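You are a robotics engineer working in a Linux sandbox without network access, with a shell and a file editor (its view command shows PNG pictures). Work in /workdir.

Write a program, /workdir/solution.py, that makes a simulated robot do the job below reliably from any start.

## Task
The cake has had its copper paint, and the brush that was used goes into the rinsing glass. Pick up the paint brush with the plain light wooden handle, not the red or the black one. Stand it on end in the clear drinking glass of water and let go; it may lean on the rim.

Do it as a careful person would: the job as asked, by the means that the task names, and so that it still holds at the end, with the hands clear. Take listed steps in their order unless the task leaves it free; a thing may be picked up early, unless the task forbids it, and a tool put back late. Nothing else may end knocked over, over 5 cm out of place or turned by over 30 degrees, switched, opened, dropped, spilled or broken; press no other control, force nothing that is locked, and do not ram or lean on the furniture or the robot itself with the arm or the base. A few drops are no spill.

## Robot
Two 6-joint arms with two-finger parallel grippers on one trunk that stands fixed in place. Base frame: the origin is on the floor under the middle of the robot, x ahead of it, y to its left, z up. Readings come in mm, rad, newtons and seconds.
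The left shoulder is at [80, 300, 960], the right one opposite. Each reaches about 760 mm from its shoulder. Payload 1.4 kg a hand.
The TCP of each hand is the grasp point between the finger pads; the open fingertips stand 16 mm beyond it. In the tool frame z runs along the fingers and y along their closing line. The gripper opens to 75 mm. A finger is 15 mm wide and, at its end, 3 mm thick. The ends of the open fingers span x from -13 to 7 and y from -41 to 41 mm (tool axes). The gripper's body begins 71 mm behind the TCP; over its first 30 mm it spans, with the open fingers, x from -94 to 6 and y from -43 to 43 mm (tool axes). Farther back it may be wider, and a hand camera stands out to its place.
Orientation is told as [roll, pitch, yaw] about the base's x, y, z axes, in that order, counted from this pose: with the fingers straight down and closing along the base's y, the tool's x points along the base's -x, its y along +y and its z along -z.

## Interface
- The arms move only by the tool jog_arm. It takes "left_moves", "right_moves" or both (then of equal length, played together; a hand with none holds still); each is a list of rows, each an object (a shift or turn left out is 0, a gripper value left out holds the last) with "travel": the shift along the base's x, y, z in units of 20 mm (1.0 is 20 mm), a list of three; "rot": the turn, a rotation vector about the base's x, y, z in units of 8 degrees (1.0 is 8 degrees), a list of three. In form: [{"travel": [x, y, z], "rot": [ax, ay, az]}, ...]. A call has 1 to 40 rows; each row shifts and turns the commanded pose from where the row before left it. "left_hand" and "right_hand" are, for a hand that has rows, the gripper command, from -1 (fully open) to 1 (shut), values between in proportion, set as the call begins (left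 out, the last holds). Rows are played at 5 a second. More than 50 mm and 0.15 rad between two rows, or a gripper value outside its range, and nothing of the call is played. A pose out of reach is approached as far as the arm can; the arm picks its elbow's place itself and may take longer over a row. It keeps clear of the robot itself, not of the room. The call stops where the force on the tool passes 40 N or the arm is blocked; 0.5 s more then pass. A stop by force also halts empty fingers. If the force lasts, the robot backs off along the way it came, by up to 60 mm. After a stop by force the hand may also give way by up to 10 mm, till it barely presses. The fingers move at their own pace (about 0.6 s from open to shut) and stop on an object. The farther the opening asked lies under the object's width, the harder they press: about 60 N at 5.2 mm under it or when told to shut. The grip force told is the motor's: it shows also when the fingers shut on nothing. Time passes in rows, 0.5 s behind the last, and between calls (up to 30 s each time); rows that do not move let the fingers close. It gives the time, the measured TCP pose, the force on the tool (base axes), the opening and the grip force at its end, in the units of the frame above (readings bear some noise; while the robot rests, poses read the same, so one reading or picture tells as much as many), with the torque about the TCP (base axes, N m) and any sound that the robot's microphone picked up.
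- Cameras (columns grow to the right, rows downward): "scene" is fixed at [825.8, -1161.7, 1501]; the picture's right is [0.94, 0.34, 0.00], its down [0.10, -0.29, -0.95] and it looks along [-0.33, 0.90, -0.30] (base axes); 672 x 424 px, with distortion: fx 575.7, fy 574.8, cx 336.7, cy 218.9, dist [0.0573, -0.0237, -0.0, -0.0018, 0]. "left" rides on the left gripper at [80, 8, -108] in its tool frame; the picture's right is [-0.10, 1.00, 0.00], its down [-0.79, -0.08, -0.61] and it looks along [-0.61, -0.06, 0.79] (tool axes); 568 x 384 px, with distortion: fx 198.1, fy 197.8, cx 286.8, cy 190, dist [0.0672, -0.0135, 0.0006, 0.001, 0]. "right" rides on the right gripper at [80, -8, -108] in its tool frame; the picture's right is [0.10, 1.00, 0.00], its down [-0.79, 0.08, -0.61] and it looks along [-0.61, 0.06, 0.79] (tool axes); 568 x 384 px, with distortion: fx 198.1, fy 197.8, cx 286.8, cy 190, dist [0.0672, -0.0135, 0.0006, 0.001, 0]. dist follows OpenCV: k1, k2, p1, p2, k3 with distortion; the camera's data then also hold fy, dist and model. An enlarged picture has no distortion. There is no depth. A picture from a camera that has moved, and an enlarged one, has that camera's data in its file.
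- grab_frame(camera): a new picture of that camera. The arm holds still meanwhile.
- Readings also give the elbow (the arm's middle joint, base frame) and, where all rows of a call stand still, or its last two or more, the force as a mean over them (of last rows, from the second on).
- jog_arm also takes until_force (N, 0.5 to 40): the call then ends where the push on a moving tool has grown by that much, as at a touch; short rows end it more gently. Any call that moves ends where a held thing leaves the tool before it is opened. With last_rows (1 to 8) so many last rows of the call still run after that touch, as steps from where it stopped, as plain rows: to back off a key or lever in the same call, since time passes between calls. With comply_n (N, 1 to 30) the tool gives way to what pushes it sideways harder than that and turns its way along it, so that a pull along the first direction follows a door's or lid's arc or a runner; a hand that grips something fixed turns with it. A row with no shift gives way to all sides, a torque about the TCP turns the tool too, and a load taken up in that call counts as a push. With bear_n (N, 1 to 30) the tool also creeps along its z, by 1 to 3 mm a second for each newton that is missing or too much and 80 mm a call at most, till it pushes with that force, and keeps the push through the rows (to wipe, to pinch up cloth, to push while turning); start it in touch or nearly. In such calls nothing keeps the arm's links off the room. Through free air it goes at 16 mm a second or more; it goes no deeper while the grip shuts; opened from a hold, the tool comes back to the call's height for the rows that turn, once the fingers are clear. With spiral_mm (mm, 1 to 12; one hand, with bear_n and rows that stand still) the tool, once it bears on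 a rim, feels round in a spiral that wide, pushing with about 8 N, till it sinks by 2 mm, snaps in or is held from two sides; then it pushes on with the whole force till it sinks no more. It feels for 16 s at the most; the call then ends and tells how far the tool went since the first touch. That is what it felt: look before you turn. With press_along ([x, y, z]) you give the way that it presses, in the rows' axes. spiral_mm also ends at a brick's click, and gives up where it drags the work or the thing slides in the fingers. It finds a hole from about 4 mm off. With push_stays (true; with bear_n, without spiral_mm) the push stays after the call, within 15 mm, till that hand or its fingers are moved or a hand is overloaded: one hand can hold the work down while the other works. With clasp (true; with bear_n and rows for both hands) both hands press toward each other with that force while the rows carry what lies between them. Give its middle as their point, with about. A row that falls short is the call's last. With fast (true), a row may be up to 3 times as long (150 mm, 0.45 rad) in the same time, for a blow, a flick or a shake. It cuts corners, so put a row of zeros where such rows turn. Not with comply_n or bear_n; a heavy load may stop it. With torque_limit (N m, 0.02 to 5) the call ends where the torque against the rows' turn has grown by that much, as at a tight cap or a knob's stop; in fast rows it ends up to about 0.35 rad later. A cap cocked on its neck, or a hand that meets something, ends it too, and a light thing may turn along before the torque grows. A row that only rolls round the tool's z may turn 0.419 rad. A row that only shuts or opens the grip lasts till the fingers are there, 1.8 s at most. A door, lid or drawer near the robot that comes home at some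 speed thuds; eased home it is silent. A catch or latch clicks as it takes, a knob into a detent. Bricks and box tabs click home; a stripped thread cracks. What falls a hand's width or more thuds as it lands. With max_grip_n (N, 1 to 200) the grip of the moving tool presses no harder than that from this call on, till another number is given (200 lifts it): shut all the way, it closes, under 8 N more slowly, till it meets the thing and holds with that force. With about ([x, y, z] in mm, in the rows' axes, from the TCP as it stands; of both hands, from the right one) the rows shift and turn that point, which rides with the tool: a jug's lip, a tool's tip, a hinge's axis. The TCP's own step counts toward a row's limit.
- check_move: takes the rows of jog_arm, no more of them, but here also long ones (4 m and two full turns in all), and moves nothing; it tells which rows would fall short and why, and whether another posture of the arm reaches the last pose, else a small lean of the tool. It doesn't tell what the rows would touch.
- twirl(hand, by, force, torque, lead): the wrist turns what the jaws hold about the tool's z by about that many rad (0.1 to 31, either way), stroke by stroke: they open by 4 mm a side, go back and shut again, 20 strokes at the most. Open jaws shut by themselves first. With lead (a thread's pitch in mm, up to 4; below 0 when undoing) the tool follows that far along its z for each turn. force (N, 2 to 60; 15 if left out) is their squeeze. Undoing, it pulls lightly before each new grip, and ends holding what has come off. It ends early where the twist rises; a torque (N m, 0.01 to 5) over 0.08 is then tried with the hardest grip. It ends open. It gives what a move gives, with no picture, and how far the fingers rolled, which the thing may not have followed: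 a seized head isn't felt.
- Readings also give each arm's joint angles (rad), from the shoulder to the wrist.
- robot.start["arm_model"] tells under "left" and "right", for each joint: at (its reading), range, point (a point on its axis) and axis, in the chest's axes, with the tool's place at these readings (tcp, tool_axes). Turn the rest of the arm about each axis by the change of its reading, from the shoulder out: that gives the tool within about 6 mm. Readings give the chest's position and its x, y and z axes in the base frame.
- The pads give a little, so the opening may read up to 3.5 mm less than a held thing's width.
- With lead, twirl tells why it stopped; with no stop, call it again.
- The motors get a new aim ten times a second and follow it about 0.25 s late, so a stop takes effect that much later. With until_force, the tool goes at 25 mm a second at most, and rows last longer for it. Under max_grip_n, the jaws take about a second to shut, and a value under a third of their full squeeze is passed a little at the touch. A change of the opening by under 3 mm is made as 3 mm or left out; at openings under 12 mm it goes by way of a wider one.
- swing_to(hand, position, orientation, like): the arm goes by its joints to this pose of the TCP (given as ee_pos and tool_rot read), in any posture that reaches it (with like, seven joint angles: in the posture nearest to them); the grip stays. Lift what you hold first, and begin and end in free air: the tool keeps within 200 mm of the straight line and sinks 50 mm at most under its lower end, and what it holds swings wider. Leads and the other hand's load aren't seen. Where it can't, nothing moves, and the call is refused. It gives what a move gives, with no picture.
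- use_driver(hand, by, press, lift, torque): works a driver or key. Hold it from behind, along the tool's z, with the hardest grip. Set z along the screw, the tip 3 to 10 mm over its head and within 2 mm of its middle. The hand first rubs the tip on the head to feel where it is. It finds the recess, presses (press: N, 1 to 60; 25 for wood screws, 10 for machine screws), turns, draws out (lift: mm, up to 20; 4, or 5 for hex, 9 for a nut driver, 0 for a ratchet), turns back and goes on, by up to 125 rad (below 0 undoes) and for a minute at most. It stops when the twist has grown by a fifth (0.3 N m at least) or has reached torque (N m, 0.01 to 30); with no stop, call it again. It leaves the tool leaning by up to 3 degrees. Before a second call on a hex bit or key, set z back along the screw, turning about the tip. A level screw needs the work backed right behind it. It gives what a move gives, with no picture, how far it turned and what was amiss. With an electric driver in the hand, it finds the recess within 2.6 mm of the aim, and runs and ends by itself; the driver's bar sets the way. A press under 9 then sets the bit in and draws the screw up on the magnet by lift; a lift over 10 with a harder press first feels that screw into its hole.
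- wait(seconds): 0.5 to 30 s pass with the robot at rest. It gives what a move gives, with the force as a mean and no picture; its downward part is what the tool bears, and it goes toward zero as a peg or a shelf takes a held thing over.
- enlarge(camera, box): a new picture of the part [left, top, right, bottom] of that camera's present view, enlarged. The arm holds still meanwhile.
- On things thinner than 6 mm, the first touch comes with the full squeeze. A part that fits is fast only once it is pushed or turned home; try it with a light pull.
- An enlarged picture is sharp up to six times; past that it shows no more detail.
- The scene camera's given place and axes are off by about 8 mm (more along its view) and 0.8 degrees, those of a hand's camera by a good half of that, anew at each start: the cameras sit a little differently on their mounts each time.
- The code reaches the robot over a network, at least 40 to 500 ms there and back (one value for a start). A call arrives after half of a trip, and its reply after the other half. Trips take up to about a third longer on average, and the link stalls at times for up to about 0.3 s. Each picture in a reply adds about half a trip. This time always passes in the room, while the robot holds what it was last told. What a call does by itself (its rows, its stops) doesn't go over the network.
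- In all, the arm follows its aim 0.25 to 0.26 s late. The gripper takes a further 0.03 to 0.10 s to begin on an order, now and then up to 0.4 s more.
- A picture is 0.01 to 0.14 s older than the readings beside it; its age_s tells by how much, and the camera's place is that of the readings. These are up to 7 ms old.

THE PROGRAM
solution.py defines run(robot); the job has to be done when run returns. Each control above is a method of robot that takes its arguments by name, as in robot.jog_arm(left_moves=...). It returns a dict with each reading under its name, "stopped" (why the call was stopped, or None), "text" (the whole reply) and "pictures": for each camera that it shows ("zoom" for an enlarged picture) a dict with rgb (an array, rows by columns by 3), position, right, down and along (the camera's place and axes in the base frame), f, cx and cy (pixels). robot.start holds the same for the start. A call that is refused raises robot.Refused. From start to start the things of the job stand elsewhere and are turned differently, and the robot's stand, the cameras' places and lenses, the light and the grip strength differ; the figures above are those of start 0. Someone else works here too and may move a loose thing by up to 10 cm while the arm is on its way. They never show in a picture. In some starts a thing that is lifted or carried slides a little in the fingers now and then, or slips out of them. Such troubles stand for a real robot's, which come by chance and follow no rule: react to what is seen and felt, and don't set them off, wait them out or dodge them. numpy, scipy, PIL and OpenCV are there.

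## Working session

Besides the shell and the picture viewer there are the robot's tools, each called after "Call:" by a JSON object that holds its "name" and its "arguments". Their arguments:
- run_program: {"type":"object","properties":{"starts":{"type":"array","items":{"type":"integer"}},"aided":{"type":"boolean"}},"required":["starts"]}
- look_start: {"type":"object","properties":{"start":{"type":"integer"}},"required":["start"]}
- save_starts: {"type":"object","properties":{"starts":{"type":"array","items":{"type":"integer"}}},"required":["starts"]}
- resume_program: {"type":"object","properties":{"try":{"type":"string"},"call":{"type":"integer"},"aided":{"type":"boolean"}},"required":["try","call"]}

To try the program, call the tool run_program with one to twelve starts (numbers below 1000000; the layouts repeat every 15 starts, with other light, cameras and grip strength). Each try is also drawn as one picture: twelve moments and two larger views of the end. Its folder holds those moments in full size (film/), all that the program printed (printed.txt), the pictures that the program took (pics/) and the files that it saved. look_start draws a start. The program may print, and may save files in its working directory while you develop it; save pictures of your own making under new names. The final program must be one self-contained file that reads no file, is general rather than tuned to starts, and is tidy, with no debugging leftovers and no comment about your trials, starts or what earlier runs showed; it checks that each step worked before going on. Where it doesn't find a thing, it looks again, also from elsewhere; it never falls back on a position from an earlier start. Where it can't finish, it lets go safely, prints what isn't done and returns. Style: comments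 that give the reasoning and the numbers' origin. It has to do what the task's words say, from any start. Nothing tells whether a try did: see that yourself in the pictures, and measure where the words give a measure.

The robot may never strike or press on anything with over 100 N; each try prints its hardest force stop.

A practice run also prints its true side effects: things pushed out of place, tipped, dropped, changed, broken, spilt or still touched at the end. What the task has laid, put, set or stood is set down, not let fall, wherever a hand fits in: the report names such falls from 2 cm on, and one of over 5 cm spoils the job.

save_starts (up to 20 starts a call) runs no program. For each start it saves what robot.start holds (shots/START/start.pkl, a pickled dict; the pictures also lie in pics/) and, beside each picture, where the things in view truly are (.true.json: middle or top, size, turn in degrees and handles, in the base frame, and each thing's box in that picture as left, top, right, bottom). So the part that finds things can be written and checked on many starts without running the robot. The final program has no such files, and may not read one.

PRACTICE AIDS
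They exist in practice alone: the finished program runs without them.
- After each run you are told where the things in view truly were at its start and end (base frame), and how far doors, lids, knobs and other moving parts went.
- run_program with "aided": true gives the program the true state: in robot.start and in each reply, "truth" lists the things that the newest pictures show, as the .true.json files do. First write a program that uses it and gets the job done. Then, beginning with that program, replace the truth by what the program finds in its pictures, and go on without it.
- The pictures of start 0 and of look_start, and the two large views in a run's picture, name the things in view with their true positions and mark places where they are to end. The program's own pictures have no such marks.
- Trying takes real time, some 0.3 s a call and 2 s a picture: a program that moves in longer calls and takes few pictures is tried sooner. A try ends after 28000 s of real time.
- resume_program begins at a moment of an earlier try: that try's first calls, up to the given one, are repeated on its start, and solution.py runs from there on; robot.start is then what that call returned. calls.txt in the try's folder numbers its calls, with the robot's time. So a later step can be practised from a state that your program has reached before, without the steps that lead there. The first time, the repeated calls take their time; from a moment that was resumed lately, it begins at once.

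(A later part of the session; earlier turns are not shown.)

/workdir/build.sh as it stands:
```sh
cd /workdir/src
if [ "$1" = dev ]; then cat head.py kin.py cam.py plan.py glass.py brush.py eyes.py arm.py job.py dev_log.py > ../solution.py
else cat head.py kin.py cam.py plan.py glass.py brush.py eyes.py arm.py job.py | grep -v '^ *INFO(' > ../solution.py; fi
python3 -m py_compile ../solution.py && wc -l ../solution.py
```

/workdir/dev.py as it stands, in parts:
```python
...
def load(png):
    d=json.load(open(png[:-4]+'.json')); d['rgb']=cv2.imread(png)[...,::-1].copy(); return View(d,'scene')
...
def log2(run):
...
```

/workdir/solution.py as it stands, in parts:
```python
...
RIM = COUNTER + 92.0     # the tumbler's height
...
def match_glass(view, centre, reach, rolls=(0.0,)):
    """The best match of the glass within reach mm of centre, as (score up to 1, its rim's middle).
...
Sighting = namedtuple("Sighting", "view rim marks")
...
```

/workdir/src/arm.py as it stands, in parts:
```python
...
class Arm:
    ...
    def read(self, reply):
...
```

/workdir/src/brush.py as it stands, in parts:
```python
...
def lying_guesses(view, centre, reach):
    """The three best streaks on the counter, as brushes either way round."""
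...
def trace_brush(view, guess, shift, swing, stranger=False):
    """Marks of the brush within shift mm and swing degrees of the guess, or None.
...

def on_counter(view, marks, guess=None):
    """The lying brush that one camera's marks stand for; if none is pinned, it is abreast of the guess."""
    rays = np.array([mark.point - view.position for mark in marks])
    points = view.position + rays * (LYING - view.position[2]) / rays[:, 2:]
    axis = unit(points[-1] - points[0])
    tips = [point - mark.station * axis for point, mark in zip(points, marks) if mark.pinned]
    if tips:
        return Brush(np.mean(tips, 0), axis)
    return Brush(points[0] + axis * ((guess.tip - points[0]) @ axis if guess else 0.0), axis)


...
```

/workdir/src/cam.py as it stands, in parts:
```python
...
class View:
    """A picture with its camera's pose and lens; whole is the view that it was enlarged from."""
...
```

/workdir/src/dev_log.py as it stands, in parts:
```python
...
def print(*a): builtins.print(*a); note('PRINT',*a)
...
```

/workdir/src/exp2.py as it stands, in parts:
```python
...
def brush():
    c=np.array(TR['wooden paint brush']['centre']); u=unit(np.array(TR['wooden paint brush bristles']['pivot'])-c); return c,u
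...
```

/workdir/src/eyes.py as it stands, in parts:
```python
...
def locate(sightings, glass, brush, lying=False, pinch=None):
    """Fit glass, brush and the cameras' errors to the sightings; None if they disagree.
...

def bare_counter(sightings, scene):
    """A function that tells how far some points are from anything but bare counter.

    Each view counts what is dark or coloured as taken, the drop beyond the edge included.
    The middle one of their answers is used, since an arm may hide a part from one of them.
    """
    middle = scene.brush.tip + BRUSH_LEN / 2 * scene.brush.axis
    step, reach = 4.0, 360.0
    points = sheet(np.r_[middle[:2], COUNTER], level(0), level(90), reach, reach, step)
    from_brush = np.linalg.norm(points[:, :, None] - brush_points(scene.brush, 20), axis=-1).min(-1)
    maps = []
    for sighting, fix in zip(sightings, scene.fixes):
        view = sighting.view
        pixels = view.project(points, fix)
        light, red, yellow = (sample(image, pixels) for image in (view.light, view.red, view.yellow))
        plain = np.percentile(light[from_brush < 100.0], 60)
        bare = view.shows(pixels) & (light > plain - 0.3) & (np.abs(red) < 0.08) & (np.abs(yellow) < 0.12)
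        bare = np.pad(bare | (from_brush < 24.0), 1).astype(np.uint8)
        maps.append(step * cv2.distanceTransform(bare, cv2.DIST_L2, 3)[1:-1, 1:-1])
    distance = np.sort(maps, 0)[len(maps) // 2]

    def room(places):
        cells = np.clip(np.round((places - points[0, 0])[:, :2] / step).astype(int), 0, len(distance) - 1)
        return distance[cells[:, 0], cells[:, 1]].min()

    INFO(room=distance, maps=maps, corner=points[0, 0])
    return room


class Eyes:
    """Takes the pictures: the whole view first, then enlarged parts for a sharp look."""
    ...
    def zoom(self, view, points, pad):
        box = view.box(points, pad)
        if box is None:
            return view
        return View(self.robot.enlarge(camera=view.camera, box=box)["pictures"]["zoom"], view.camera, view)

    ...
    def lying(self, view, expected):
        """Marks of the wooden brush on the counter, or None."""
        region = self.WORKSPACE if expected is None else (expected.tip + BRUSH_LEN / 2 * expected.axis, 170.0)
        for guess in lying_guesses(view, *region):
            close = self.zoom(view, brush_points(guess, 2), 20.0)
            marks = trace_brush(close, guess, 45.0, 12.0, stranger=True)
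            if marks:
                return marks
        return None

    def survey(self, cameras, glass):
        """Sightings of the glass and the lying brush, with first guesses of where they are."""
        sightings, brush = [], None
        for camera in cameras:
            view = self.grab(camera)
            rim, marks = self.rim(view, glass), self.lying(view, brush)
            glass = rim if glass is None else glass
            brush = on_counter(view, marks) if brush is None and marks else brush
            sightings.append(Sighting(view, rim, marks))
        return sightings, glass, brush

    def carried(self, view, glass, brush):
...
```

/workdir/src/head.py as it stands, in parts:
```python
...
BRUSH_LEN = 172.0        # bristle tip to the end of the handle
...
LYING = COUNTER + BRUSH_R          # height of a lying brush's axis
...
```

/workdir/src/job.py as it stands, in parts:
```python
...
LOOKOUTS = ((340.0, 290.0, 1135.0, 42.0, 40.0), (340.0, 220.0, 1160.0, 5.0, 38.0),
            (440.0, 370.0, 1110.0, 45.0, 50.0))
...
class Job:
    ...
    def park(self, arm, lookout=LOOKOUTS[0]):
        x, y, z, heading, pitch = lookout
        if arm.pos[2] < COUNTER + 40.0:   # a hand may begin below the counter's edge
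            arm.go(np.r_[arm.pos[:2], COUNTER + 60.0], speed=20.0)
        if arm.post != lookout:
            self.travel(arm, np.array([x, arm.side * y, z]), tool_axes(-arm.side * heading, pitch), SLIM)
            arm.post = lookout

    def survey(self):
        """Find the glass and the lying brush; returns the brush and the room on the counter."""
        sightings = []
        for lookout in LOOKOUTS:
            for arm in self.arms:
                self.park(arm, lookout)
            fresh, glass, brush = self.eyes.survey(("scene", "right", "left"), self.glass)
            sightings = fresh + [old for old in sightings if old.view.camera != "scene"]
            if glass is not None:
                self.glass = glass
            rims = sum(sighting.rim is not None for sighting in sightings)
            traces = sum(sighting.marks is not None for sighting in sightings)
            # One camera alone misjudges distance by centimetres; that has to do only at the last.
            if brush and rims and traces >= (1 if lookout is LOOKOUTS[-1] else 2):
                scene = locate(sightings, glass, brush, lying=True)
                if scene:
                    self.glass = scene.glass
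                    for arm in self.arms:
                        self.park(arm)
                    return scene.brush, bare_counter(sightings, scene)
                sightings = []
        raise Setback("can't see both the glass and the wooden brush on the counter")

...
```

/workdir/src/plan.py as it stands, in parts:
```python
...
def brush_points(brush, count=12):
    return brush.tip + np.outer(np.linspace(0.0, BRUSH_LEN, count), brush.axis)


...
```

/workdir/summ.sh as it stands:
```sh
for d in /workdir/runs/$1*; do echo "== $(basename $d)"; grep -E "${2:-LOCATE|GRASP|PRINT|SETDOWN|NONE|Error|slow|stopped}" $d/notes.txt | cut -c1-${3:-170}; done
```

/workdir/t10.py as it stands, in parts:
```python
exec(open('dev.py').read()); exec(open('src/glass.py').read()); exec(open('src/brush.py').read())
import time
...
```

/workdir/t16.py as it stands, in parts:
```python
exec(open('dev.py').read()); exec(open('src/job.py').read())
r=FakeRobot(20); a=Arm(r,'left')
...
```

View /workdir/pics/a.png

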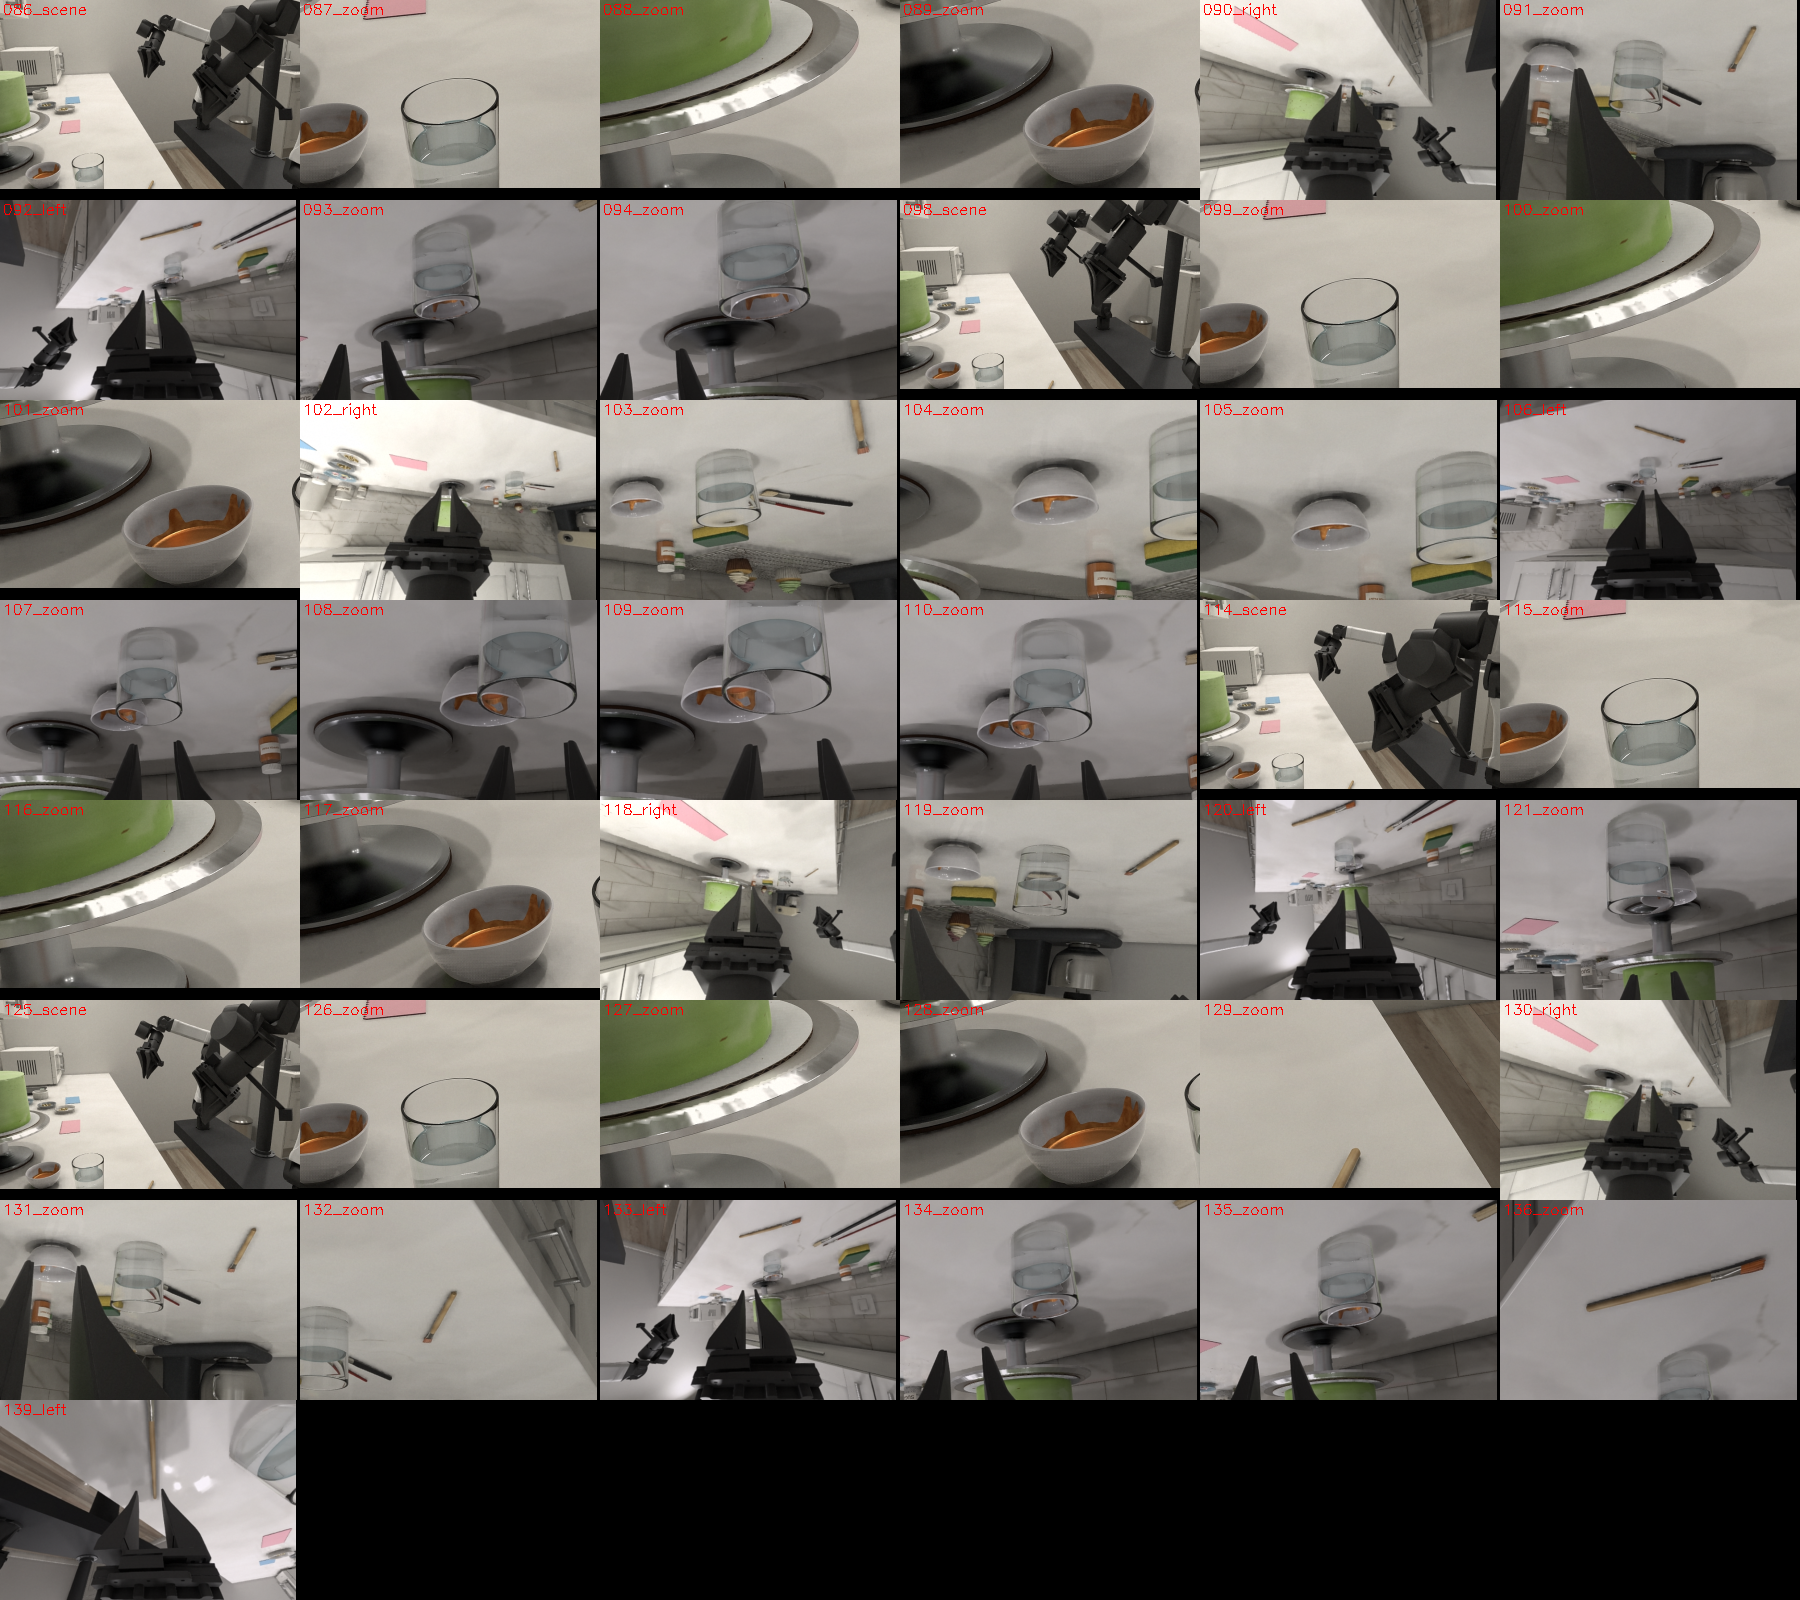

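```bash
cd /workdir && cat runs/016_start100/pics/089_zoom.json; echo; cat runs/016_start100/pics/086_scene.json; echo; cat none.py; cat > rp.py <<'EOF'
import json,cv2,numpy as np,sys
src=''.join(open(f'src/{n}.py').read() for n in 'head kin cam plan glass brush eyes arm job'.split())
LAST={}
def INFO(**k): LAST.update(k)
exec(src)
np.set_printoptions(precision=1,suppress=True,linewidth=200)
def pic(run,name):
    d=json.load(open(f'runs/{run}/pics/{name}.json')); d['rgb']=cv2.imread(f'runs/{run}/pics/{name}.png')[...,::-1]; return d
EOF
python3 - <<'EOF'
exec(open('/workdir/rp.py').read())
R='016_start100'
for w,zs in (('086_scene',['088_zoom','089_zoom']),('098_scene',['100_zoom','101_zoom']),('114_scene',['116_zoom','117_zoom']),('125_scene',['127_zoom','128_zoom','129_zoom'])):
    v=View(pic(R,w),'scene')
    G=lying_guesses(v,*Eyes.WORKSPACE)
    for g,z in zip(G,zs):
        LAST.clear(); zv=View(pic(R,z),'scene',v); m=trace_brush(zv,g,45.,12.,stranger=True)
        print(w,z,g.tip,g.axis,bool(m),LAST, m and (on_counter(zv,m),[x.pinned for x in m]))
EOF
```

```text
{"position": [604.0, 783.3, 1326.5], "right": [-0.9716, 0.2367, 0.0], "down": [0.0636, 0.2608, -0.9633], "along": [-0.228, -0.9359, -0.2685], "f": 2199.4, "cx": 1329.8, "cy": -354.7, "age_s": 0.036}
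{"position": [604.0, 783.3, 1326.5], "right": [-0.9716, 0.2367, 0.0], "down": [0.0636, 0.2608, -0.9633], "along": [-0.228, -0.9359, -0.2685], "f": 573.4, "cx": 336.7, "cy": 218.9, "fy": 572.5, "dist": [0.0573, -0.0237, -0.0, -0.0018, 0], "model": "radial", "age_s": 0.04}
exec(open('/workdir/dev.py').read())
import sys
ims=[]
for d in sorted(glob.glob('/workdir/runs/'+sys.argv[1]+'*')):
    run=os.path.basename(d); L=log2(run); last=None
    for n in range(len(L)):
        if L[n][0]=='trace' and L[n][2][3] is None and L[n-1][0] in('grab_frame','enlarge'):
            if last is not None and n-last<=2 and len(sys.argv)<3: last=n; continue
            last=n; im=annotated(L,n-1); cv2.putText(im,run[9:],(5,75),0,0.9,(0,255,0),2); ims.append(im)
grid(ims[:16],3 if len(ims)<10 else 4,'/workdir/pics/a.png',(510,340) if len(ims)<10 else (420,280))
086_scene 088_zoom [ 824.1 -335.7  918. ] [0.7 0.7 0. ] False {'tone': np.float32(0.10034277), 'scale': np.float64(-0.9900498337491687), 'bristles': array([-0., -0., -0.]), 'ferrule': array([-0., -0., -0.]), 'handle': array([15.4,  0.3, 39.7])} None
086_scene 089_zoom [752.1 -53.7 918. ] [0.7 0.7 0. ] True {'tone': 0.22, 'scale': np.float64(-0.5352614285189903), 'bristles': array([11., 14., 20.]), 'ferrule': array([ 3. ,  5.1, 27. ]), 'handle': array([ 41.1,   5.3, 106.3])} (Brush(tip=array([809., 100., 918.]), axis=array([-0.9, -0.3,  0. ])), [np.True_, np.True_, np.True_])
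098_scene 100_zoom [ 821.1 -338.7  918. ] [0.7 0.7 0. ] False {} None
098_scene 101_zoom [749.1 -56.7 918. ] [0.7 0.7 0. ] True {'tone': 0.22, 'scale': np.float64(-0.5352614285189903), 'bristles': array([11. , 13.9, 20. ]), 'ferrule': array([ 1. ,  0.5, 27. ]), 'handle': array([ 36.5, -15.5, 106.3])} (Brush(tip=array([808.5,  98.1, 918. ]), axis=array([-0.9, -0.3,  0. ])), [np.True_, np.True_, np.True_])
114_scene 116_zoom [ 835.1 -319.3  918. ] [0.8 0.6 0. ] False {'tone': np.float32(0.10077225), 'scale': np.float64(-0.9900498337491687), 'bristles': array([-0., -0., -0.]), 'ferrule': array([-0., -0., -0.]), 'handle': array([13.9,  2.5, 26.6])} None
114_scene 117_zoom [749.1 -56.7 918. ] [0.7 0.7 0. ] True {'tone': 0.22, 'scale': np.float64(-0.5433508690744998), 'bristles': array([11., 14., 20.]), 'ferrule': array([ 0.6,  0.2, 27. ]), 'handle': array([ 34.7, -15.3, 106.6])} (Brush(tip=array([808.1,  97.9, 918. ]), axis=array([-0.9, -0.3,  0. ])), [np.True_, np.True_, np.True_])
125_scene 127_zoom [ 824.1 -335.7  918. ] [0.7 0.7 0. ] False {'tone': np.float32(0.10174268), 'scale': np.float64(-1.0050125208594016), 'bristles': array([-0., -0., -0.]), 'ferrule': array([-0., -0., -0.]), 'handle': array([15.7, -0.2, 37.7])} None
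125_scene 128_zoom [758.1 -67.8 918. ] [0.6 0.8 0. ] False {'tone': np.float32(0.12539758), 'scale': np.float64(1.1502737988572282), 'bristles': array([10.9, 12.2, 20. ]), 'ferrule': array([ 6.8,  6.7, 15.7]), 'handle': array([ 8.7, 10.9, 19.1])} None
125_scene 129_zoom [404.3  87.7 918. ] [0.4 0.9 0. ] False {'tone': np.float32(0.18208063), 'scale': np.float64(-1.0050125208594016), 'bristles': array([-0., -0., -0.]), 'ferrule': array([-0., -0., -0.]), 'handle': array([ 21.3, -10.9,  40.7])} None
```

```bash
cd /workdir && cat dev.py | head -40; python3 - <<'EOF'
exec(open('/workdir/rp.py').read())
import pickle,glob,os
def length(view,marks):
    rays=np.array([m[1]-view.position for m in marks]); P=view.position+rays*(LYING-view.position[2])/rays[:,2:]
    return np.linalg.norm(P[-1]-P[0]),P
out=[]
for d in sorted(glob.glob('runs/01[0-5]*')):
    if not os.path.exists(d+'/log2.pkl'): continue
    L=pickle.load(open(d+'/log2.pkl','rb'))
    for n,e in enumerate(L):
        if e[0]=='trace' and e[2][2].get('stranger') and e[2][3]:
            k=n-1
            while L[k][0] not in('grab_frame','enlarge'): k-=1
            class V: position=np.array(L[k][2]['position'])
            l,P=length(V,e[2][3]); T=L[k][3].get('wooden paint brush')
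            err=np.linalg.norm(((P[0]+P[-1])/2-T['centre'])[:2]) if T else -1
            out.append((l,err,e[1],''.join('-P'[int(m[2])] for m in e[2][3]),d[5:],n))
out.sort()
print(len(out))
for o in out[:12]+out[-12:]: print('%.0f %.0f'%o[:2],o[2:])
print('far',[('%.0f %.0f'%o[:2],o[2:]) for o in out if o[1]>70])
for cam in('scene','left','right'): print(cam,np.percentile([o[0] for o in out if o[2]==cam],[0,5,50,95,100]))
R='016_start100'
v=View(pic(R,'086_scene'),'scene'); g=lying_guesses(v,*Eyes.WORKSPACE)[1]; zv=View(pic(R,'089_zoom'),'scene',v); print(length(zv,trace_brush(zv,g,45.,12.,stranger=True)))
EOF
```

```text
import pickle,json,glob,os
exec(open('/workdir/src/head.py').read()+open('/workdir/src/kin.py').read()+open('/workdir/src/cam.py').read())
np.set_printoptions(precision=2,suppress=True,linewidth=200)
def load(png):
    d=json.load(open(png[:-4]+'.json')); d['rgb']=cv2.imread(png)[...,::-1].copy(); return View(d,'scene')
def grid(ims,n,out,size=None):
    if size: ims=[cv2.resize(i,size,interpolation=cv2.INTER_AREA) for i in ims]
    H=max(i.shape[0] for i in ims);W=max(i.shape[1] for i in ims)
    ims=[np.pad(i,((0,H-i.shape[0]),(0,W-i.shape[1]),(0,0))) for i in ims]
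    while len(ims)%n: ims.append(np.zeros_like(ims[0]))
    cv2.imwrite(out,np.vstack([np.hstack(ims[i:i+n]) for i in range(0,len(ims),n)])[...,::-1])
def circle(c,r,z,n=60):
    a=np.linspace(0,2*np.pi,n); return np.c_[c[0]+r*np.cos(a),c[1]+r*np.sin(a),np.full(n,z)]
def draw(im,v,P,col=(255,0,255),s=1):
    p=(v.project(P)+0.5)*s-0.5
    cv2.polylines(im,[np.round(p*16).astype(np.int32)],False,col,1,cv2.LINE_AA,4)
exec(open('/workdir/src/plan.py').read()+open('/workdir/src/arm.py').read())
class FakeRobot:
    def __init__(s,n): s.start=pickle.load(open(f'/workdir/shots/{n}/start.pkl','rb'))
def true_start(n):
    T={t['name']:t for t in json.load(open(f'/workdir/shots/{n}/pics/000_scene.true.json'))['things']}
    b=T['wooden paint brush']; u=level(b['yaw']); return Brush(np.array(b['centre'])+97*u,-u),np.array(T['rinsing glass']['centre'])
def brush_of(truth):
    T={t['name']:t for t in truth}
    b=T.get('wooden paint brush')
    if b is None: return None
    c=np.array(b['centre']); br=T.get('wooden paint brush bristles')
    if br: u=unit(np.array(br['pivot'])-c)
    else:
        h=b['foot_top_z'][1]-b['foot_top_z'][0]; e=np.radians(np.arange(0,88,.2)); e=e[np.argmin(np.abs(150*np.sin(e)+6.5*np.cos(e)-h))] if h>11 else 0
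        u=level(b['yaw'])*np.cos(e)-UP*np.sin(e)
    return Brush(c+97*u,-u)
def glass_of(truth):
    return next((np.array(t['centre']) for t in truth if t['name']=='rinsing glass'),None)
def logs(pat='00[567]_*'):
    for d in sorted(glob.glob('/workdir/runs/'+pat)):
        if os.path.exists(d+'/log.pkl'): yield os.path.basename(d),pickle.load(open(d+'/log.pkl','rb'))

LAST={}
def INFO(**k): LAST.update(k)
273
144 48 ('left', 'PPP', '015_start69', 35)
147 42 ('right', '-PP', '013_start48', 10)
147 44 ('right', '-PP', '011_start33', 10)
148 53 ('right', '-PP', '015_start78', 30)
150 27 ('left', 'PPP', '015_start79', 52)
150 36 ('right', '-PP', '014_start63', 10)
152 45 ('right', '-PP', '015_start78', 10)
152 26 ('left', '-PP', '014_start58', 15)
153 41 ('left', 'PPP', '010_start22', 60)
154 7 ('left', 'PP-', '015_start70', 35)
155 20 ('left', 'PPP', '015_start79', 32)
156 18 ('right', 'PPP', '010_start21', 27)
191 27 ('right', '-PP', '012_start38', 12)
192 35 ('left', '-PP', '015_start78', 63)
192 46 ('left', 'PPP', '014_start63', 18)
192 38 ('left', '-PP', '014_start59', 18)
193 39 ('left', 'PPP', '013_start48', 18)
198 46 ('left', '-PP', '015_start77', 15)
198 47 ('left', '-PP', '013_start47', 15)
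199 56 ('left', 'PPP', '015_start77', 52)
201 33 ('left', '-PP', '015_start74', 18)
213 73 ('left', '-PP', '015_start74', 41)
216 75 ('left', '-PP', '015_start74', 63)
239 78 ('left', '-P-', '015_start77', 32)
far [('159 75', ('left', 'PPP', '011_start24', 32)), ('213 73', ('left', '-PP', '015_start74', 41)), ('216 75', ('left', '-PP', '015_start74', 63)), ('239 78', ('left', '-P-', '015_start77', 32))]
scene [158.3 159.3 171.8 183.  189. ]
left [143.6 154.7 165.2 198.4 239.2]
right [147.5 154.  170.2 185.  191.4]
(np.float64(72.34423166636059), array([[769.2,  86.1, 918. ],
       [750.1,  79.4, 918. ],
       [700.9,  62.2, 918. ]]))
```

```bash
cd /workdir && cp -r src src_v016 && python3 - <<'EOF'
def sub(path, old, new):
    s = open(path).read()
    assert s.count(old) == 1, (path, old, s.count(old))
    open(path, 'w').write(s.replace(old, new))

sub('src/brush.py', '''def on_counter(view, marks, guess=None):
    """The lying brush that one camera's marks stand for; if none is pinned, it is abreast of the guess."""
    rays = np.array([mark.point - view.position for mark in marks])
    points = view.position + rays * (LYING - view.position[2]) / rays[:, 2:]
''', '''def counter_points(view, marks):
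    """Where the marks' sight lines come down to the height of a lying brush."""
    rays = np.array([mark.point - view.position for mark in marks])
    return view.position + rays * (LYING - view.position[2]) / rays[:, 2:]


def on_counter(view, marks, guess=None):
    """The lying brush that one camera's marks stand for; if none is pinned, it is abreast of the guess."""
    points = counter_points(view, marks)
''')

sub('src/eyes.py', '''        """Marks of the wooden brush on the counter, or None."""
        region = self.WORKSPACE if expected is None else (expected.tip + BRUSH_LEN / 2 * expected.axis, 170.0)
        for guess in lying_guesses(view, *region):
            close = self.zoom(view, brush_points(guess, 2), 20.0)
            marks = trace_brush(close, guess, 45.0, 12.0, stranger=True)
            if marks:
                return marks
        return None

    def survey(self, cameras, glass):
        """Sightings of the glass and the lying brush, with first guesses of where they are."""
''', '''        """Marks of the wooden brush on the counter, or None; another camera's find is tried first."""
        near = [] if expected is None else [(expected.tip + BRUSH_LEN / 2 * expected.axis, 170.0)]
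        for region in near + [self.WORKSPACE]:
            for guess in lying_guesses(view, *region):
                close = self.zoom(view, brush_points(guess, 2), 20.0)
                marks = trace_brush(close, guess, 45.0, 12.0, stranger=True)
                if marks:
                    # The paint in its bowl has the same colours but not the length, which
                    # a hand camera's tilt puts wrong by about a quarter at most.
                    tip, _, end = counter_points(view, marks)
                    if 0.7 < np.linalg.norm(end - tip) / BRUSH_LEN < 1.4:
                        return marks
        return None

    def survey(self, cameras, glass):
        """Sightings of the glass and the lying brush, with a first guess of where the glass is."""
''')
sub('src/eyes.py', '''        return sightings, glass, brush
''', '''        return sightings, glass
''')
sub('src/eyes.py', '''def bare_counter(sightings, scene):
''', '''def consensus(sightings):
    """The scene with the brush lying, and the sightings that agree on it: all, or all but one.

    The brush has to be in two of them, since one camera alone misjudges distance by
    centimetres and may be fooled. None if they don't get that far.
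    """
    for odd in (None, *sightings):
        kept = [sighting for sighting in sightings if sighting is not odd]
        rims = [rim for _, rim, _ in kept if rim is not None]
        brushes = [on_counter(view, marks) for view, _, marks in kept if marks]
        scene = rims and len(brushes) > 1 and locate(kept, rims[0], brushes[0], lying=True)
        if scene:
            return scene, kept
    return None


def bare_counter(scene, sightings):
''')
sub('src/job.py', '''            fresh, glass, brush = self.eyes.survey(("scene", "right", "left"), self.glass)
            sightings = fresh + [old for old in sightings if old.view.camera != "scene"]
            if glass is not None:
                self.glass = glass
            rims = sum(sighting.rim is not None for sighting in sightings)
            traces = sum(sighting.marks is not None for sighting in sightings)
            # One camera alone misjudges distance by centimetres; that has to do only at the last.
            if brush and rims and traces >= (1 if lookout is LOOKOUTS[-1] else 2):
                scene = locate(sightings, glass, brush, lying=True)
                if scene:
                    self.glass = scene.glass
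                    for arm in self.arms:
                        self.park(arm)
                    return scene.brush, bare_counter(sightings, scene)
                sightings = []
''', '''            fresh, self.glass = self.eyes.survey(("scene", "right", "left"), self.glass)
            sightings = fresh + [old for old in sightings if old.view.camera != "scene"]
            agreed = consensus(fresh) or consensus(sightings)   # things may have moved since the older ones
            if agreed:
                scene, kept = agreed
                self.glass = scene.glass
                for arm in self.arms:
                    self.park(arm)
                return scene.brush, bare_counter(scene, kept)
''')
EOF
sh build.sh dev; grep -n "bare_counter\|\.survey(" *.py src/*.py | grep -v "^solution" | head -20; ls
```

```text
1286 ../solution.py
t12.py:25:        bare_counter(S,sc); r=LAST['room']
src/dev_scramble.py:8:            brush,room=self.survey()
src/eyes.py:59:def bare_counter(scene, sightings):
src/job.py:55:            fresh, self.glass = self.eyes.survey(("scene", "right", "left"), self.glass)
src/job.py:63:                return scene.brush, bare_counter(scene, kept)
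src/job.py:211:        brush, room = self.survey()
__pycache__
build.sh
dev.py
last.py
none.py
pics
rp.py
runs
shots
show.py
solution.py
src
src_v016
start0
summ.sh
t1.py
t10.py
t11.py
t12.py
t13.py
t14.py
t15.py
t16.py
t17.py
t2.py
t3.py
t4.py
t5.py
t6.py
t7.py
t8.py
t9.py
tab.py
```

Call:
{"name": "run_program", "arguments": {"starts": [100,115,130], "aided": true}}

```text
start 100: the program ran to its end; ended at 141 s after 121 calls; force stops 0; side effects: none; picture: runs/017_start100/film.png
truly, at the start (base frame, mm): wooden paint brush middle [433.0, 154.0, 918.0], turned 5.0 degrees; rinsing glass middle [610.0, 162.0, 960.0], turned -90.0 degrees; wooden paint brush bristles middle [518.0, 162.0, 918.0], turned to 0.3 degrees (shut 0.0, open 55.0); top tool cabinet drawer middle [602.0, 385.0, 779.0], slid to 0.0 (shut 0.0, open 475.0); wide black brush bristles middle [670.0, 311.0, 920.0], turned to 0.4 degrees (shut 0.0, open 55.0); wide black brush middle [664.0, 401.0, 919.0], turned -86.0 degrees; pink icing comb middle [680.0, -350.0, 915.0], turned -90.0 degrees; second tool cabinet drawer middle [602.0, 385.0, 635.0], slid to 0.0 (shut 0.0, open 475.0); fine red brush middle [706.0, 410.0, 917.0], turned -93.0 degrees; left base cupboard door middle [404.0, -142.0, 510.0], turned to 0.0 degrees (shut 0.0, open 108.0)
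truly, at the end (base frame, mm): wooden paint brush middle [629.0, 140.0, 1003.0], turned 136.0 degrees; rinsing glass middle [610.0, 162.0, 960.0], turned -90.0 degrees; wide black brush bristles middle [670.0, 311.0, 920.0], turned to 0.4 degrees (shut 0.0, open 55.0); wide black brush middle [664.0, 401.0, 919.0], turned -86.0 degrees; pink icing comb middle [680.0, -350.0, 915.0], turned -90.0 degrees; fine red brush bristles middle [702.0, 328.0, 917.0], turned to 0.3 degrees (shut 0.0, open 55.0); fine red brush middle [706.0, 410.0, 917.0], turned -93.0 degrees
truly, parts that move: wooden paint brush bristles turns from 0 (shut) to 55 (open) degrees: 0.3 at the start, -4.4 to 0.4 on the way, 0.1 at the end; top tool cabinet drawer slides from 0 (shut) to 475 (open) mm: 0 at the start, 0 to 0 on the way, 0 at the end; wide black brush bristles turns from 0 (shut) to 55 (open) degrees: 0.4 at the start, 0.4 to 0.4 on the way, 0.4 at the end; second tool cabinet drawer slides from 0 (shut) to 475 (open) mm: 0 at the start, 0 to 0 on the way, 0 at the end; left base cupboard door turns from 0 (shut) to 108 (open) degrees: 0 at the start, 0 to 0 on the way, 0 at the end; fine red brush bristles turns from 0 (shut) to 55 (open) degrees: 0.3 at the start, 0.3 to 0.3 on the way, 0.3 at the end; turntable platter turns from 0 (shut) to 360 (open) degrees: 0 at the start, 0 to 0 on the way, 0 at the end
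Starting over: the brush isn't under the hand
The wooden brush stands in the glass.

start 115: the program ran to its end; ended at 159 s after 101 calls; force stops 0; side effects: none; picture: runs/017_start115/film.png
truly, at the start (base frame, mm): wooden paint brush middle [433.0, 154.0, 918.0], turned 5.0 degrees; rinsing glass middle [610.0, 162.0, 960.0], turned -90.0 degrees; wooden paint brush bristles middle [518.0, 162.0, 918.0], turned to 0.3 degrees (shut 0.0, open 55.0); top tool cabinet drawer middle [602.0, 385.0, 779.0], slid to 0.0 (shut 0.0, open 475.0); wide black brush bristles middle [670.0, 311.0, 920.0], turned to 0.4 degrees (shut 0.0, open 55.0); wide black brush middle [664.0, 401.0, 919.0], turned -86.0 degrees; pink icing comb middle [680.0, -350.0, 915.0], turned -90.0 degrees; second tool cabinet drawer middle [602.0, 385.0, 635.0], slid to 0.0 (shut 0.0, open 475.0); fine red brush middle [706.0, 410.0, 917.0], turned -93.0 degrees; left base cupboard door middle [404.0, -142.0, 510.0], turned to 0.0 degrees (shut 0.0, open 108.0)
truly, at the end (base frame, mm): wooden paint brush middle [638.0, 155.0, 1002.0], turned 165.0 degrees; rinsing glass middle [610.0, 162.0, 960.0], turned -90.0 degrees; wide black brush bristles middle [670.0, 311.0, 920.0], turned to 0.4 degrees (shut 0.0, open 55.0); pink icing comb middle [680.0, -350.0, 915.0], turned -90.0 degrees; wide black brush middle [664.0, 401.0, 919.0], turned -86.0 degrees; fine red brush bristles middle [702.0, 328.0, 917.0], turned to 0.3 degrees (shut 0.0, open 55.0); fine red brush middle [706.0, 410.0, 917.0], turned -93.0 degrees
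truly, parts that move: wooden paint brush bristles turns from 0 (shut) to 55 (open) degrees: 0.3 at the start, -1.9 to 0.5 on the way, 0.1 at the end; top tool cabinet drawer slides from 0 (shut) to 475 (open) mm: 0 at the start, 0 to 0 on the way, 0 at the end; wide black brush bristles turns from 0 (shut) to 55 (open) degrees: 0.4 at the start, 0.4 to 0.4 on the way, 0.4 at the end; second tool cabinet drawer slides from 0 (shut) to 475 (open) mm: 0 at the start, 0 to 0 on the way, 0 at the end; left base cupboard door turns from 0 (shut) to 108 (open) degrees: 0 at the start, 0 to 0 on the way, 0 at the end; fine red brush bristles turns from 0 (shut) to 55 (open) degrees: 0.3 at the start, 0.3 to 0.3 on the way, 0.3 at the end; turntable platter turns from 0 (shut) to 360 (open) degrees: 0 at the start, 0 to 0 on the way, 0 at the end
The wooden brush stands in the glass.

start 130: the program ran to its end; ended at 133 s after 82 calls; force stops 0; side effects: none; picture: runs/017_start130/film.png
truly, at the start (base frame, mm): wooden paint brush middle [433.0, 154.0, 918.0], turned 5.0 degrees; rinsing glass middle [610.0, 162.0, 960.0], turned -90.0 degrees; wooden paint brush bristles middle [518.0, 162.0, 918.0], turned to 0.3 degrees (shut 0.0, open 55.0); top tool cabinet drawer middle [602.0, 385.0, 779.0], slid to 0.0 (shut 0.0, open 475.0); wide black brush bristles middle [670.0, 311.0, 920.0], turned to 0.4 degrees (shut 0.0, open 55.0); wide black brush middle [664.0, 401.0, 919.0], turned -86.0 degrees; pink icing comb middle [680.0, -350.0, 915.0], turned -90.0 degrees; second tool cabinet drawer middle [602.0, 385.0, 635.0], slid to 0.0 (shut 0.0, open 475.0); fine red brush middle [706.0, 410.0, 917.0], turned -93.0 degrees; left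 base cupboard door middle [404.0, -142.0, 510.0], turned to 0.0 degrees (shut 0.0, open 108.0)
truly, at the end (base frame, mm): wooden paint brush middle [583.0, 152.0, 1002.0], turned 23.0 degrees; rinsing glass middle [610.0, 162.0, 960.0], turned -90.0 degrees; wide black brush bristles middle [670.0, 311.0, 920.0], turned to 0.4 degrees (shut 0.0, open 55.0); wide black brush middle [664.0, 401.0, 919.0], turned -86.0 degrees; pink icing comb middle [680.0, -350.0, 915.0], turned -90.0 degrees; fine red brush bristles middle [702.0, 328.0, 917.0], turned to 0.3 degrees (shut 0.0, open 55.0); fine red brush middle [706.0, 410.0, 917.0], turned -93.0 degrees
truly, parts that move: wooden paint brush bristles turns from 0 (shut) to 55 (open) degrees: 0.3 at the start, -0.3 to 0.4 on the way, -0.1 at the end; top tool cabinet drawer slides from 0 (shut) to 475 (open) mm: 0 at the start, 0 to 0 on the way, 0 at the end; wide black brush bristles turns from 0 (shut) to 55 (open) degrees: 0.4 at the start, 0.4 to 0.4 on the way, 0.4 at the end; second tool cabinet drawer slides from 0 (shut) to 475 (open) mm: 0 at the start, 0 to 0 on the way, 0 at the end; left base cupboard door turns from 0 (shut) to 108 (open) degrees: 0 at the start, 0 to 0 on the way, 0 at the end; fine red brush bristles turns from 0 (shut) to 55 (open) degrees: 0.3 at the start, 0.3 to 0.3 on the way, 0.3 at the end; turntable platter turns from 0 (shut) to 360 (open) degrees: 0 at the start, 0 to 0 on the way, 0 at the end
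Starting over: the brush isn't under the hand
The wooden brush stands in the glass.
```

```bash
cd /workdir && sh summ.sh 017 'LOCATE|GRASP|PRINT|SETDOWN|NONE|Error|slow|stopped|on_counter|STANCE|RELEASE' 190
```

```text
== 017_start100
    on_counter [540. 188. 918.] -173
    on_counter [540. 188. 918.] -173
    on_counter [545. 143. 918.] 180
    on_counter [519. 181. 918.] -173
  LOCATE ['scene', 'right', 'left'] chi 5 [ 616.  171. 1006.] tip-glass [-82.   0. -88.] [-99. -13.   0.] ERR glass [6. 9. 0.] rel [-2. -1. -0.] 2deg
GRASP left 4.2 False 90 [ 98.  -0. -17.] roll -0
SETDOWN [447. 149. 928.]
    TRACE left NONE {}
PRINT Starting over: the brush isn't under the hand
    TRACE scene NONE {}
    on_counter [567. 204. 918.] 170
    on_counter [567. 204. 918.] 170
    on_counter [572. 157. 918.] 163
    on_counter [548. 197. 918.] 169
  LOCATE ['scene', 'right', 'left'] chi 5 [ 617.  170. 1006.] tip-glass [-54.  20. -88.] [-98.  18.   0.] ERR glass [7. 8. 0.] rel [-2.  0. -0.] 1deg
GRASP left 4.2 False 90 [ 98.  -0. -17.] roll -0
SETDOWN [472. 219. 928.]
    on_counter [559. 181. 918.] 168
    on_counter [560. 179. 918.] 168
    TRACE scene NONE {'tone': 0.1, 'scale': -1.01, 'bristles': array([-0., -0., -0.]), 'ferrule': array([-0., -0., -0.]), 'handle': array([16., -1., 40.])}
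    TRACE scene NONE {'tone': 0.22, 'scale': -0.54, 'bristles': array([11., 14., 20.]), 'ferrule': array([ 3.,  5., 27.]), 'handle': array([ 41.,   5., 106.])}
    TRACE scene NONE {'tone': 0.2, 'scale': -1.01, 'bristles': array([-0., -0., -0.]), 'ferrule': array([-0., -0., -0.]), 'handle': array([ 37., -22.,  75.])}
    on_counter [551. 268. 918.] -133
    on_counter [551. 268. 918.] -133
    on_counter [521. 300. 918.] -131
  LOCATE ['scene', 'right', 'left'] chi 3 [ 618.  173. 1006.] tip-glass [-83. 128. -88.] [-65. -76.  -0.] ERR glass [ 8. 11.  0.] rel [-3.  2.  0.] 1deg
GRASP left 0.5 True 138 [-100.    0.   -9.] roll 0
    on_counter [533. 285. 918.] -132
    on_counter [533. 285. 918.] -132
  LOCATE ['right', 'scene'] chi 2 [ 613.  171. 1006.] tip-glass [-89.  29.  54.] [ 22. -41.  89.] ERR glass [3. 9. 0.] rel [3. 1. 2.] 3deg
  LOCATE ['right', 'scene'] chi 2 [ 613.  173. 1006.] tip-glass [-1. -4. 36.] [ 20. -32.  93.] ERR glass [ 3. 11.  0.] rel [-1. -3.  1.] 3deg
  LOCATE ['right', 'scene'] chi 3 [ 614.  166. 1006.] tip-glass [ -3.   8. -36.] [ 22. -31.  92.] ERR glass [4. 4. 0.] rel [-2.  0.  1.] 2deg
RELEASE tip [-5.  8.  2.] lean 20 at rim 20
    STANCE scene 1.00
    STANCE right 1.00
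PRINT The wooden brush stands in the glass.
== 017_start115
    TRACE scene NONE {'tone': 0.12, 'scale': 1.17, 'bristles': array([0., 0., 0.]), 'ferrule': array([-0., -1.,  3.]), 'handle': array([ 34., -15., 108.])}
    on_counter [526. 131. 918.] -176
    on_counter [526. 131. 918.] -176
    on_counter [538. 159. 918.] 180
    on_counter [519. 182. 918.] -173
  LOCATE ['scene', 'right', 'left'] chi 5 [ 613.  152. 1006.] tip-glass [-82.   4. -88.] [-100.   -7.    0.] ERR glass [  3. -10.   0.] rel [-1.  3. -0.] 1deg
GRASP left 4.2 False 90 [ 98.   0. -17.] roll -0
SETDOWN [445. 159. 928.]
    on_counter [526. 165. 918.] -175
    on_counter [527. 165. 918.] -175
    on_counter [449.  35. 918.] 94
    on_counter [449.  35. 918.] 94
    on_counter [456.  69. 918.] 92
    on_counter [441.  85. 918.] 93
  LOCATE ['scene', 'right', 'left'] chi 4 [ 613.  155. 1006.] tip-glass [-159.  -95.  -88.] [ -7. 100.   0.] ERR glass [ 3. -7.  0.] rel [-1.  4.  0.] 0deg
GRASP left 0.4 True 138 [-100.    0.    9.] roll -5
    on_counter [450.  63. 918.] 94
    on_counter [451.  64. 918.] 94
  LOCATE ['right', 'scene'] chi 3 [ 609.  162. 1006.] tip-glass [-92.  19.  48.] [ 39. -11.  91.] ERR glass [-1.  0.  0.] rel [0. 0. 2.] 1deg
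  LOCATE ['right', 'scene'] chi 3 [ 608.  163. 1006.] tip-glass [ 5. -1. 38.] [ 34. -12.  93.] ERR glass [-2.  1.  0.] rel [2. 1. 2.] 2deg
  LOCATE ['right', 'scene'] chi 2 [ 609.  163. 1006.] tip-glass [ -4.   2. -39.] [ 37. -12.  92.] ERR glass [-1.  1.  0.] rel [ 1.  1. -0.] 2deg
RELEASE tip [-11.   2.   1.] lean 22 at rim 21
    STANCE scene 1.00
    STANCE right 1.00
PRINT The wooden brush stands in the glass.
== 017_start130
    on_counter [550. 145. 918.] -174
    on_counter [550. 145. 918.] -174
    on_counter [548. 154. 918.] 180
    on_counter [516. 178. 918.] -173
  LOCATE ['scene', 'right', 'left'] chi 3 [ 617.  165. 1006.] tip-glass [-82.   0. -88.] [-100.   -9.   -0.] ERR glass [7. 3. 0.] rel [-2. -1. -0.] 0deg
GRASP left 4.2 False 90 [ 98.   0. -17.] roll -0
SETDOWN [448. 166. 928.]
    TRACE left NONE {}
PRINT Starting over: the brush isn't under the hand
    on_counter [580. 115. 918.] -154
    on_counter [580. 115. 918.] -154
    on_counter [576. 122. 918.] -158
    on_counter [542. 151. 918.] -152
  LOCATE ['scene', 'right', 'left'] chi 5 [ 618.  163. 1006.] tip-glass [-53. -28. -89.] [-90. -44.   0.] ERR glass [8. 1. 0.] rel [-2.  1. -1.] 0deg
GRASP left 2.1 True 138 [-94.  -0. -34.] roll 0
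    on_counter [560. 135. 918.] -154
    on_counter [560. 138. 918.] -153
  LOCATE ['right', 'scene'] chi 3 [ 617.  167. 1006.] tip-glass [-98.  25.  60.] [13. 38. 92.] ERR glass [7. 5. 0.] rel [-2.  2.  1.] 1deg
  LOCATE ['right', 'scene'] chi 2 [ 613.  165. 1006.] tip-glass [ 7.  2. 28.] [ -9. -24.  97.] ERR glass [3. 3. 0.] rel [ 0. -3.  3.] 1deg
  LOCATE ['right', 'scene'] chi 2 [ 613.  164. 1006.] tip-glass [  2.   3. -34.] [ -7. -26.  96.] ERR glass [3. 2. 0.] rel [-1.  0.  2.] 1deg
RELEASE tip [-0. -1.  4.] lean 14 at rim 20
    STANCE scene 1.00
    STANCE right 1.00
PRINT The wooden brush stands in the glass.
```

```bash
cd /workdir && python3 - <<'EOF'
exec(open('/workdir/rp.py').read())
import time
R='016_start100'
def sight(cam,w,rz,bz,gi=None,region=None):
    v=View(pic(R,w),cam); zr=View(pic(R,rz),cam,v); zb=View(pic(R,bz),cam,v)
    s,rim=match_glass(zr,np.array([613.,170,RIM]),45.,v.doubt[3]*np.array([-1.3,0,1.3]))
    for g in lying_guesses(v,*Eyes.WORKSPACE):
        m=trace_brush(zb,g,45.,12.,stranger=True)
        if m: break
    P=counter_points(v,m); print(cam,'rim %.2f'%s,'length ratio %.2f'%(np.linalg.norm(P[2]-P[0])/BRUSH_LEN),P[0])
    return Sighting(v,rim if s>.55 else None,m)
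S=[sight('scene','086_scene','087_zoom','089_zoom'),sight('right','130_right','131_zoom','132_zoom'),sight('left','133_left','134_zoom','136_zoom')]
t=time.time(); r=consensus(S); print(r[0].glass,r[0].brush,[s.view.camera for s in r[1]],time.time()-t)
print('false + one true:',consensus(S[:2]),consensus([S[0],S[2]]))
EOF
sh build.sh; awk 'length>110' solution.py; md5sum solution.py
```

```text
scene rim 0.93 length ratio 0.42 [769.2  86.1 918. ]
right rim 0.68 length ratio 0.96 [545.9 290.9 918. ]
left rim 0.55 length ratio 0.98 [519.1 319.8 918. ]
[ 599.4  144.7 1006. ] Brush(tip=array([530.2, 316.4, 918. ]), axis=array([-0.5, -0.8, -0. ])) ['right', 'left'] 0.5377159118652344
false + one true: None None
1218 ../solution.py
3bb57f50ac797a99fbf02d0d7f3f35f6  solution.py
```

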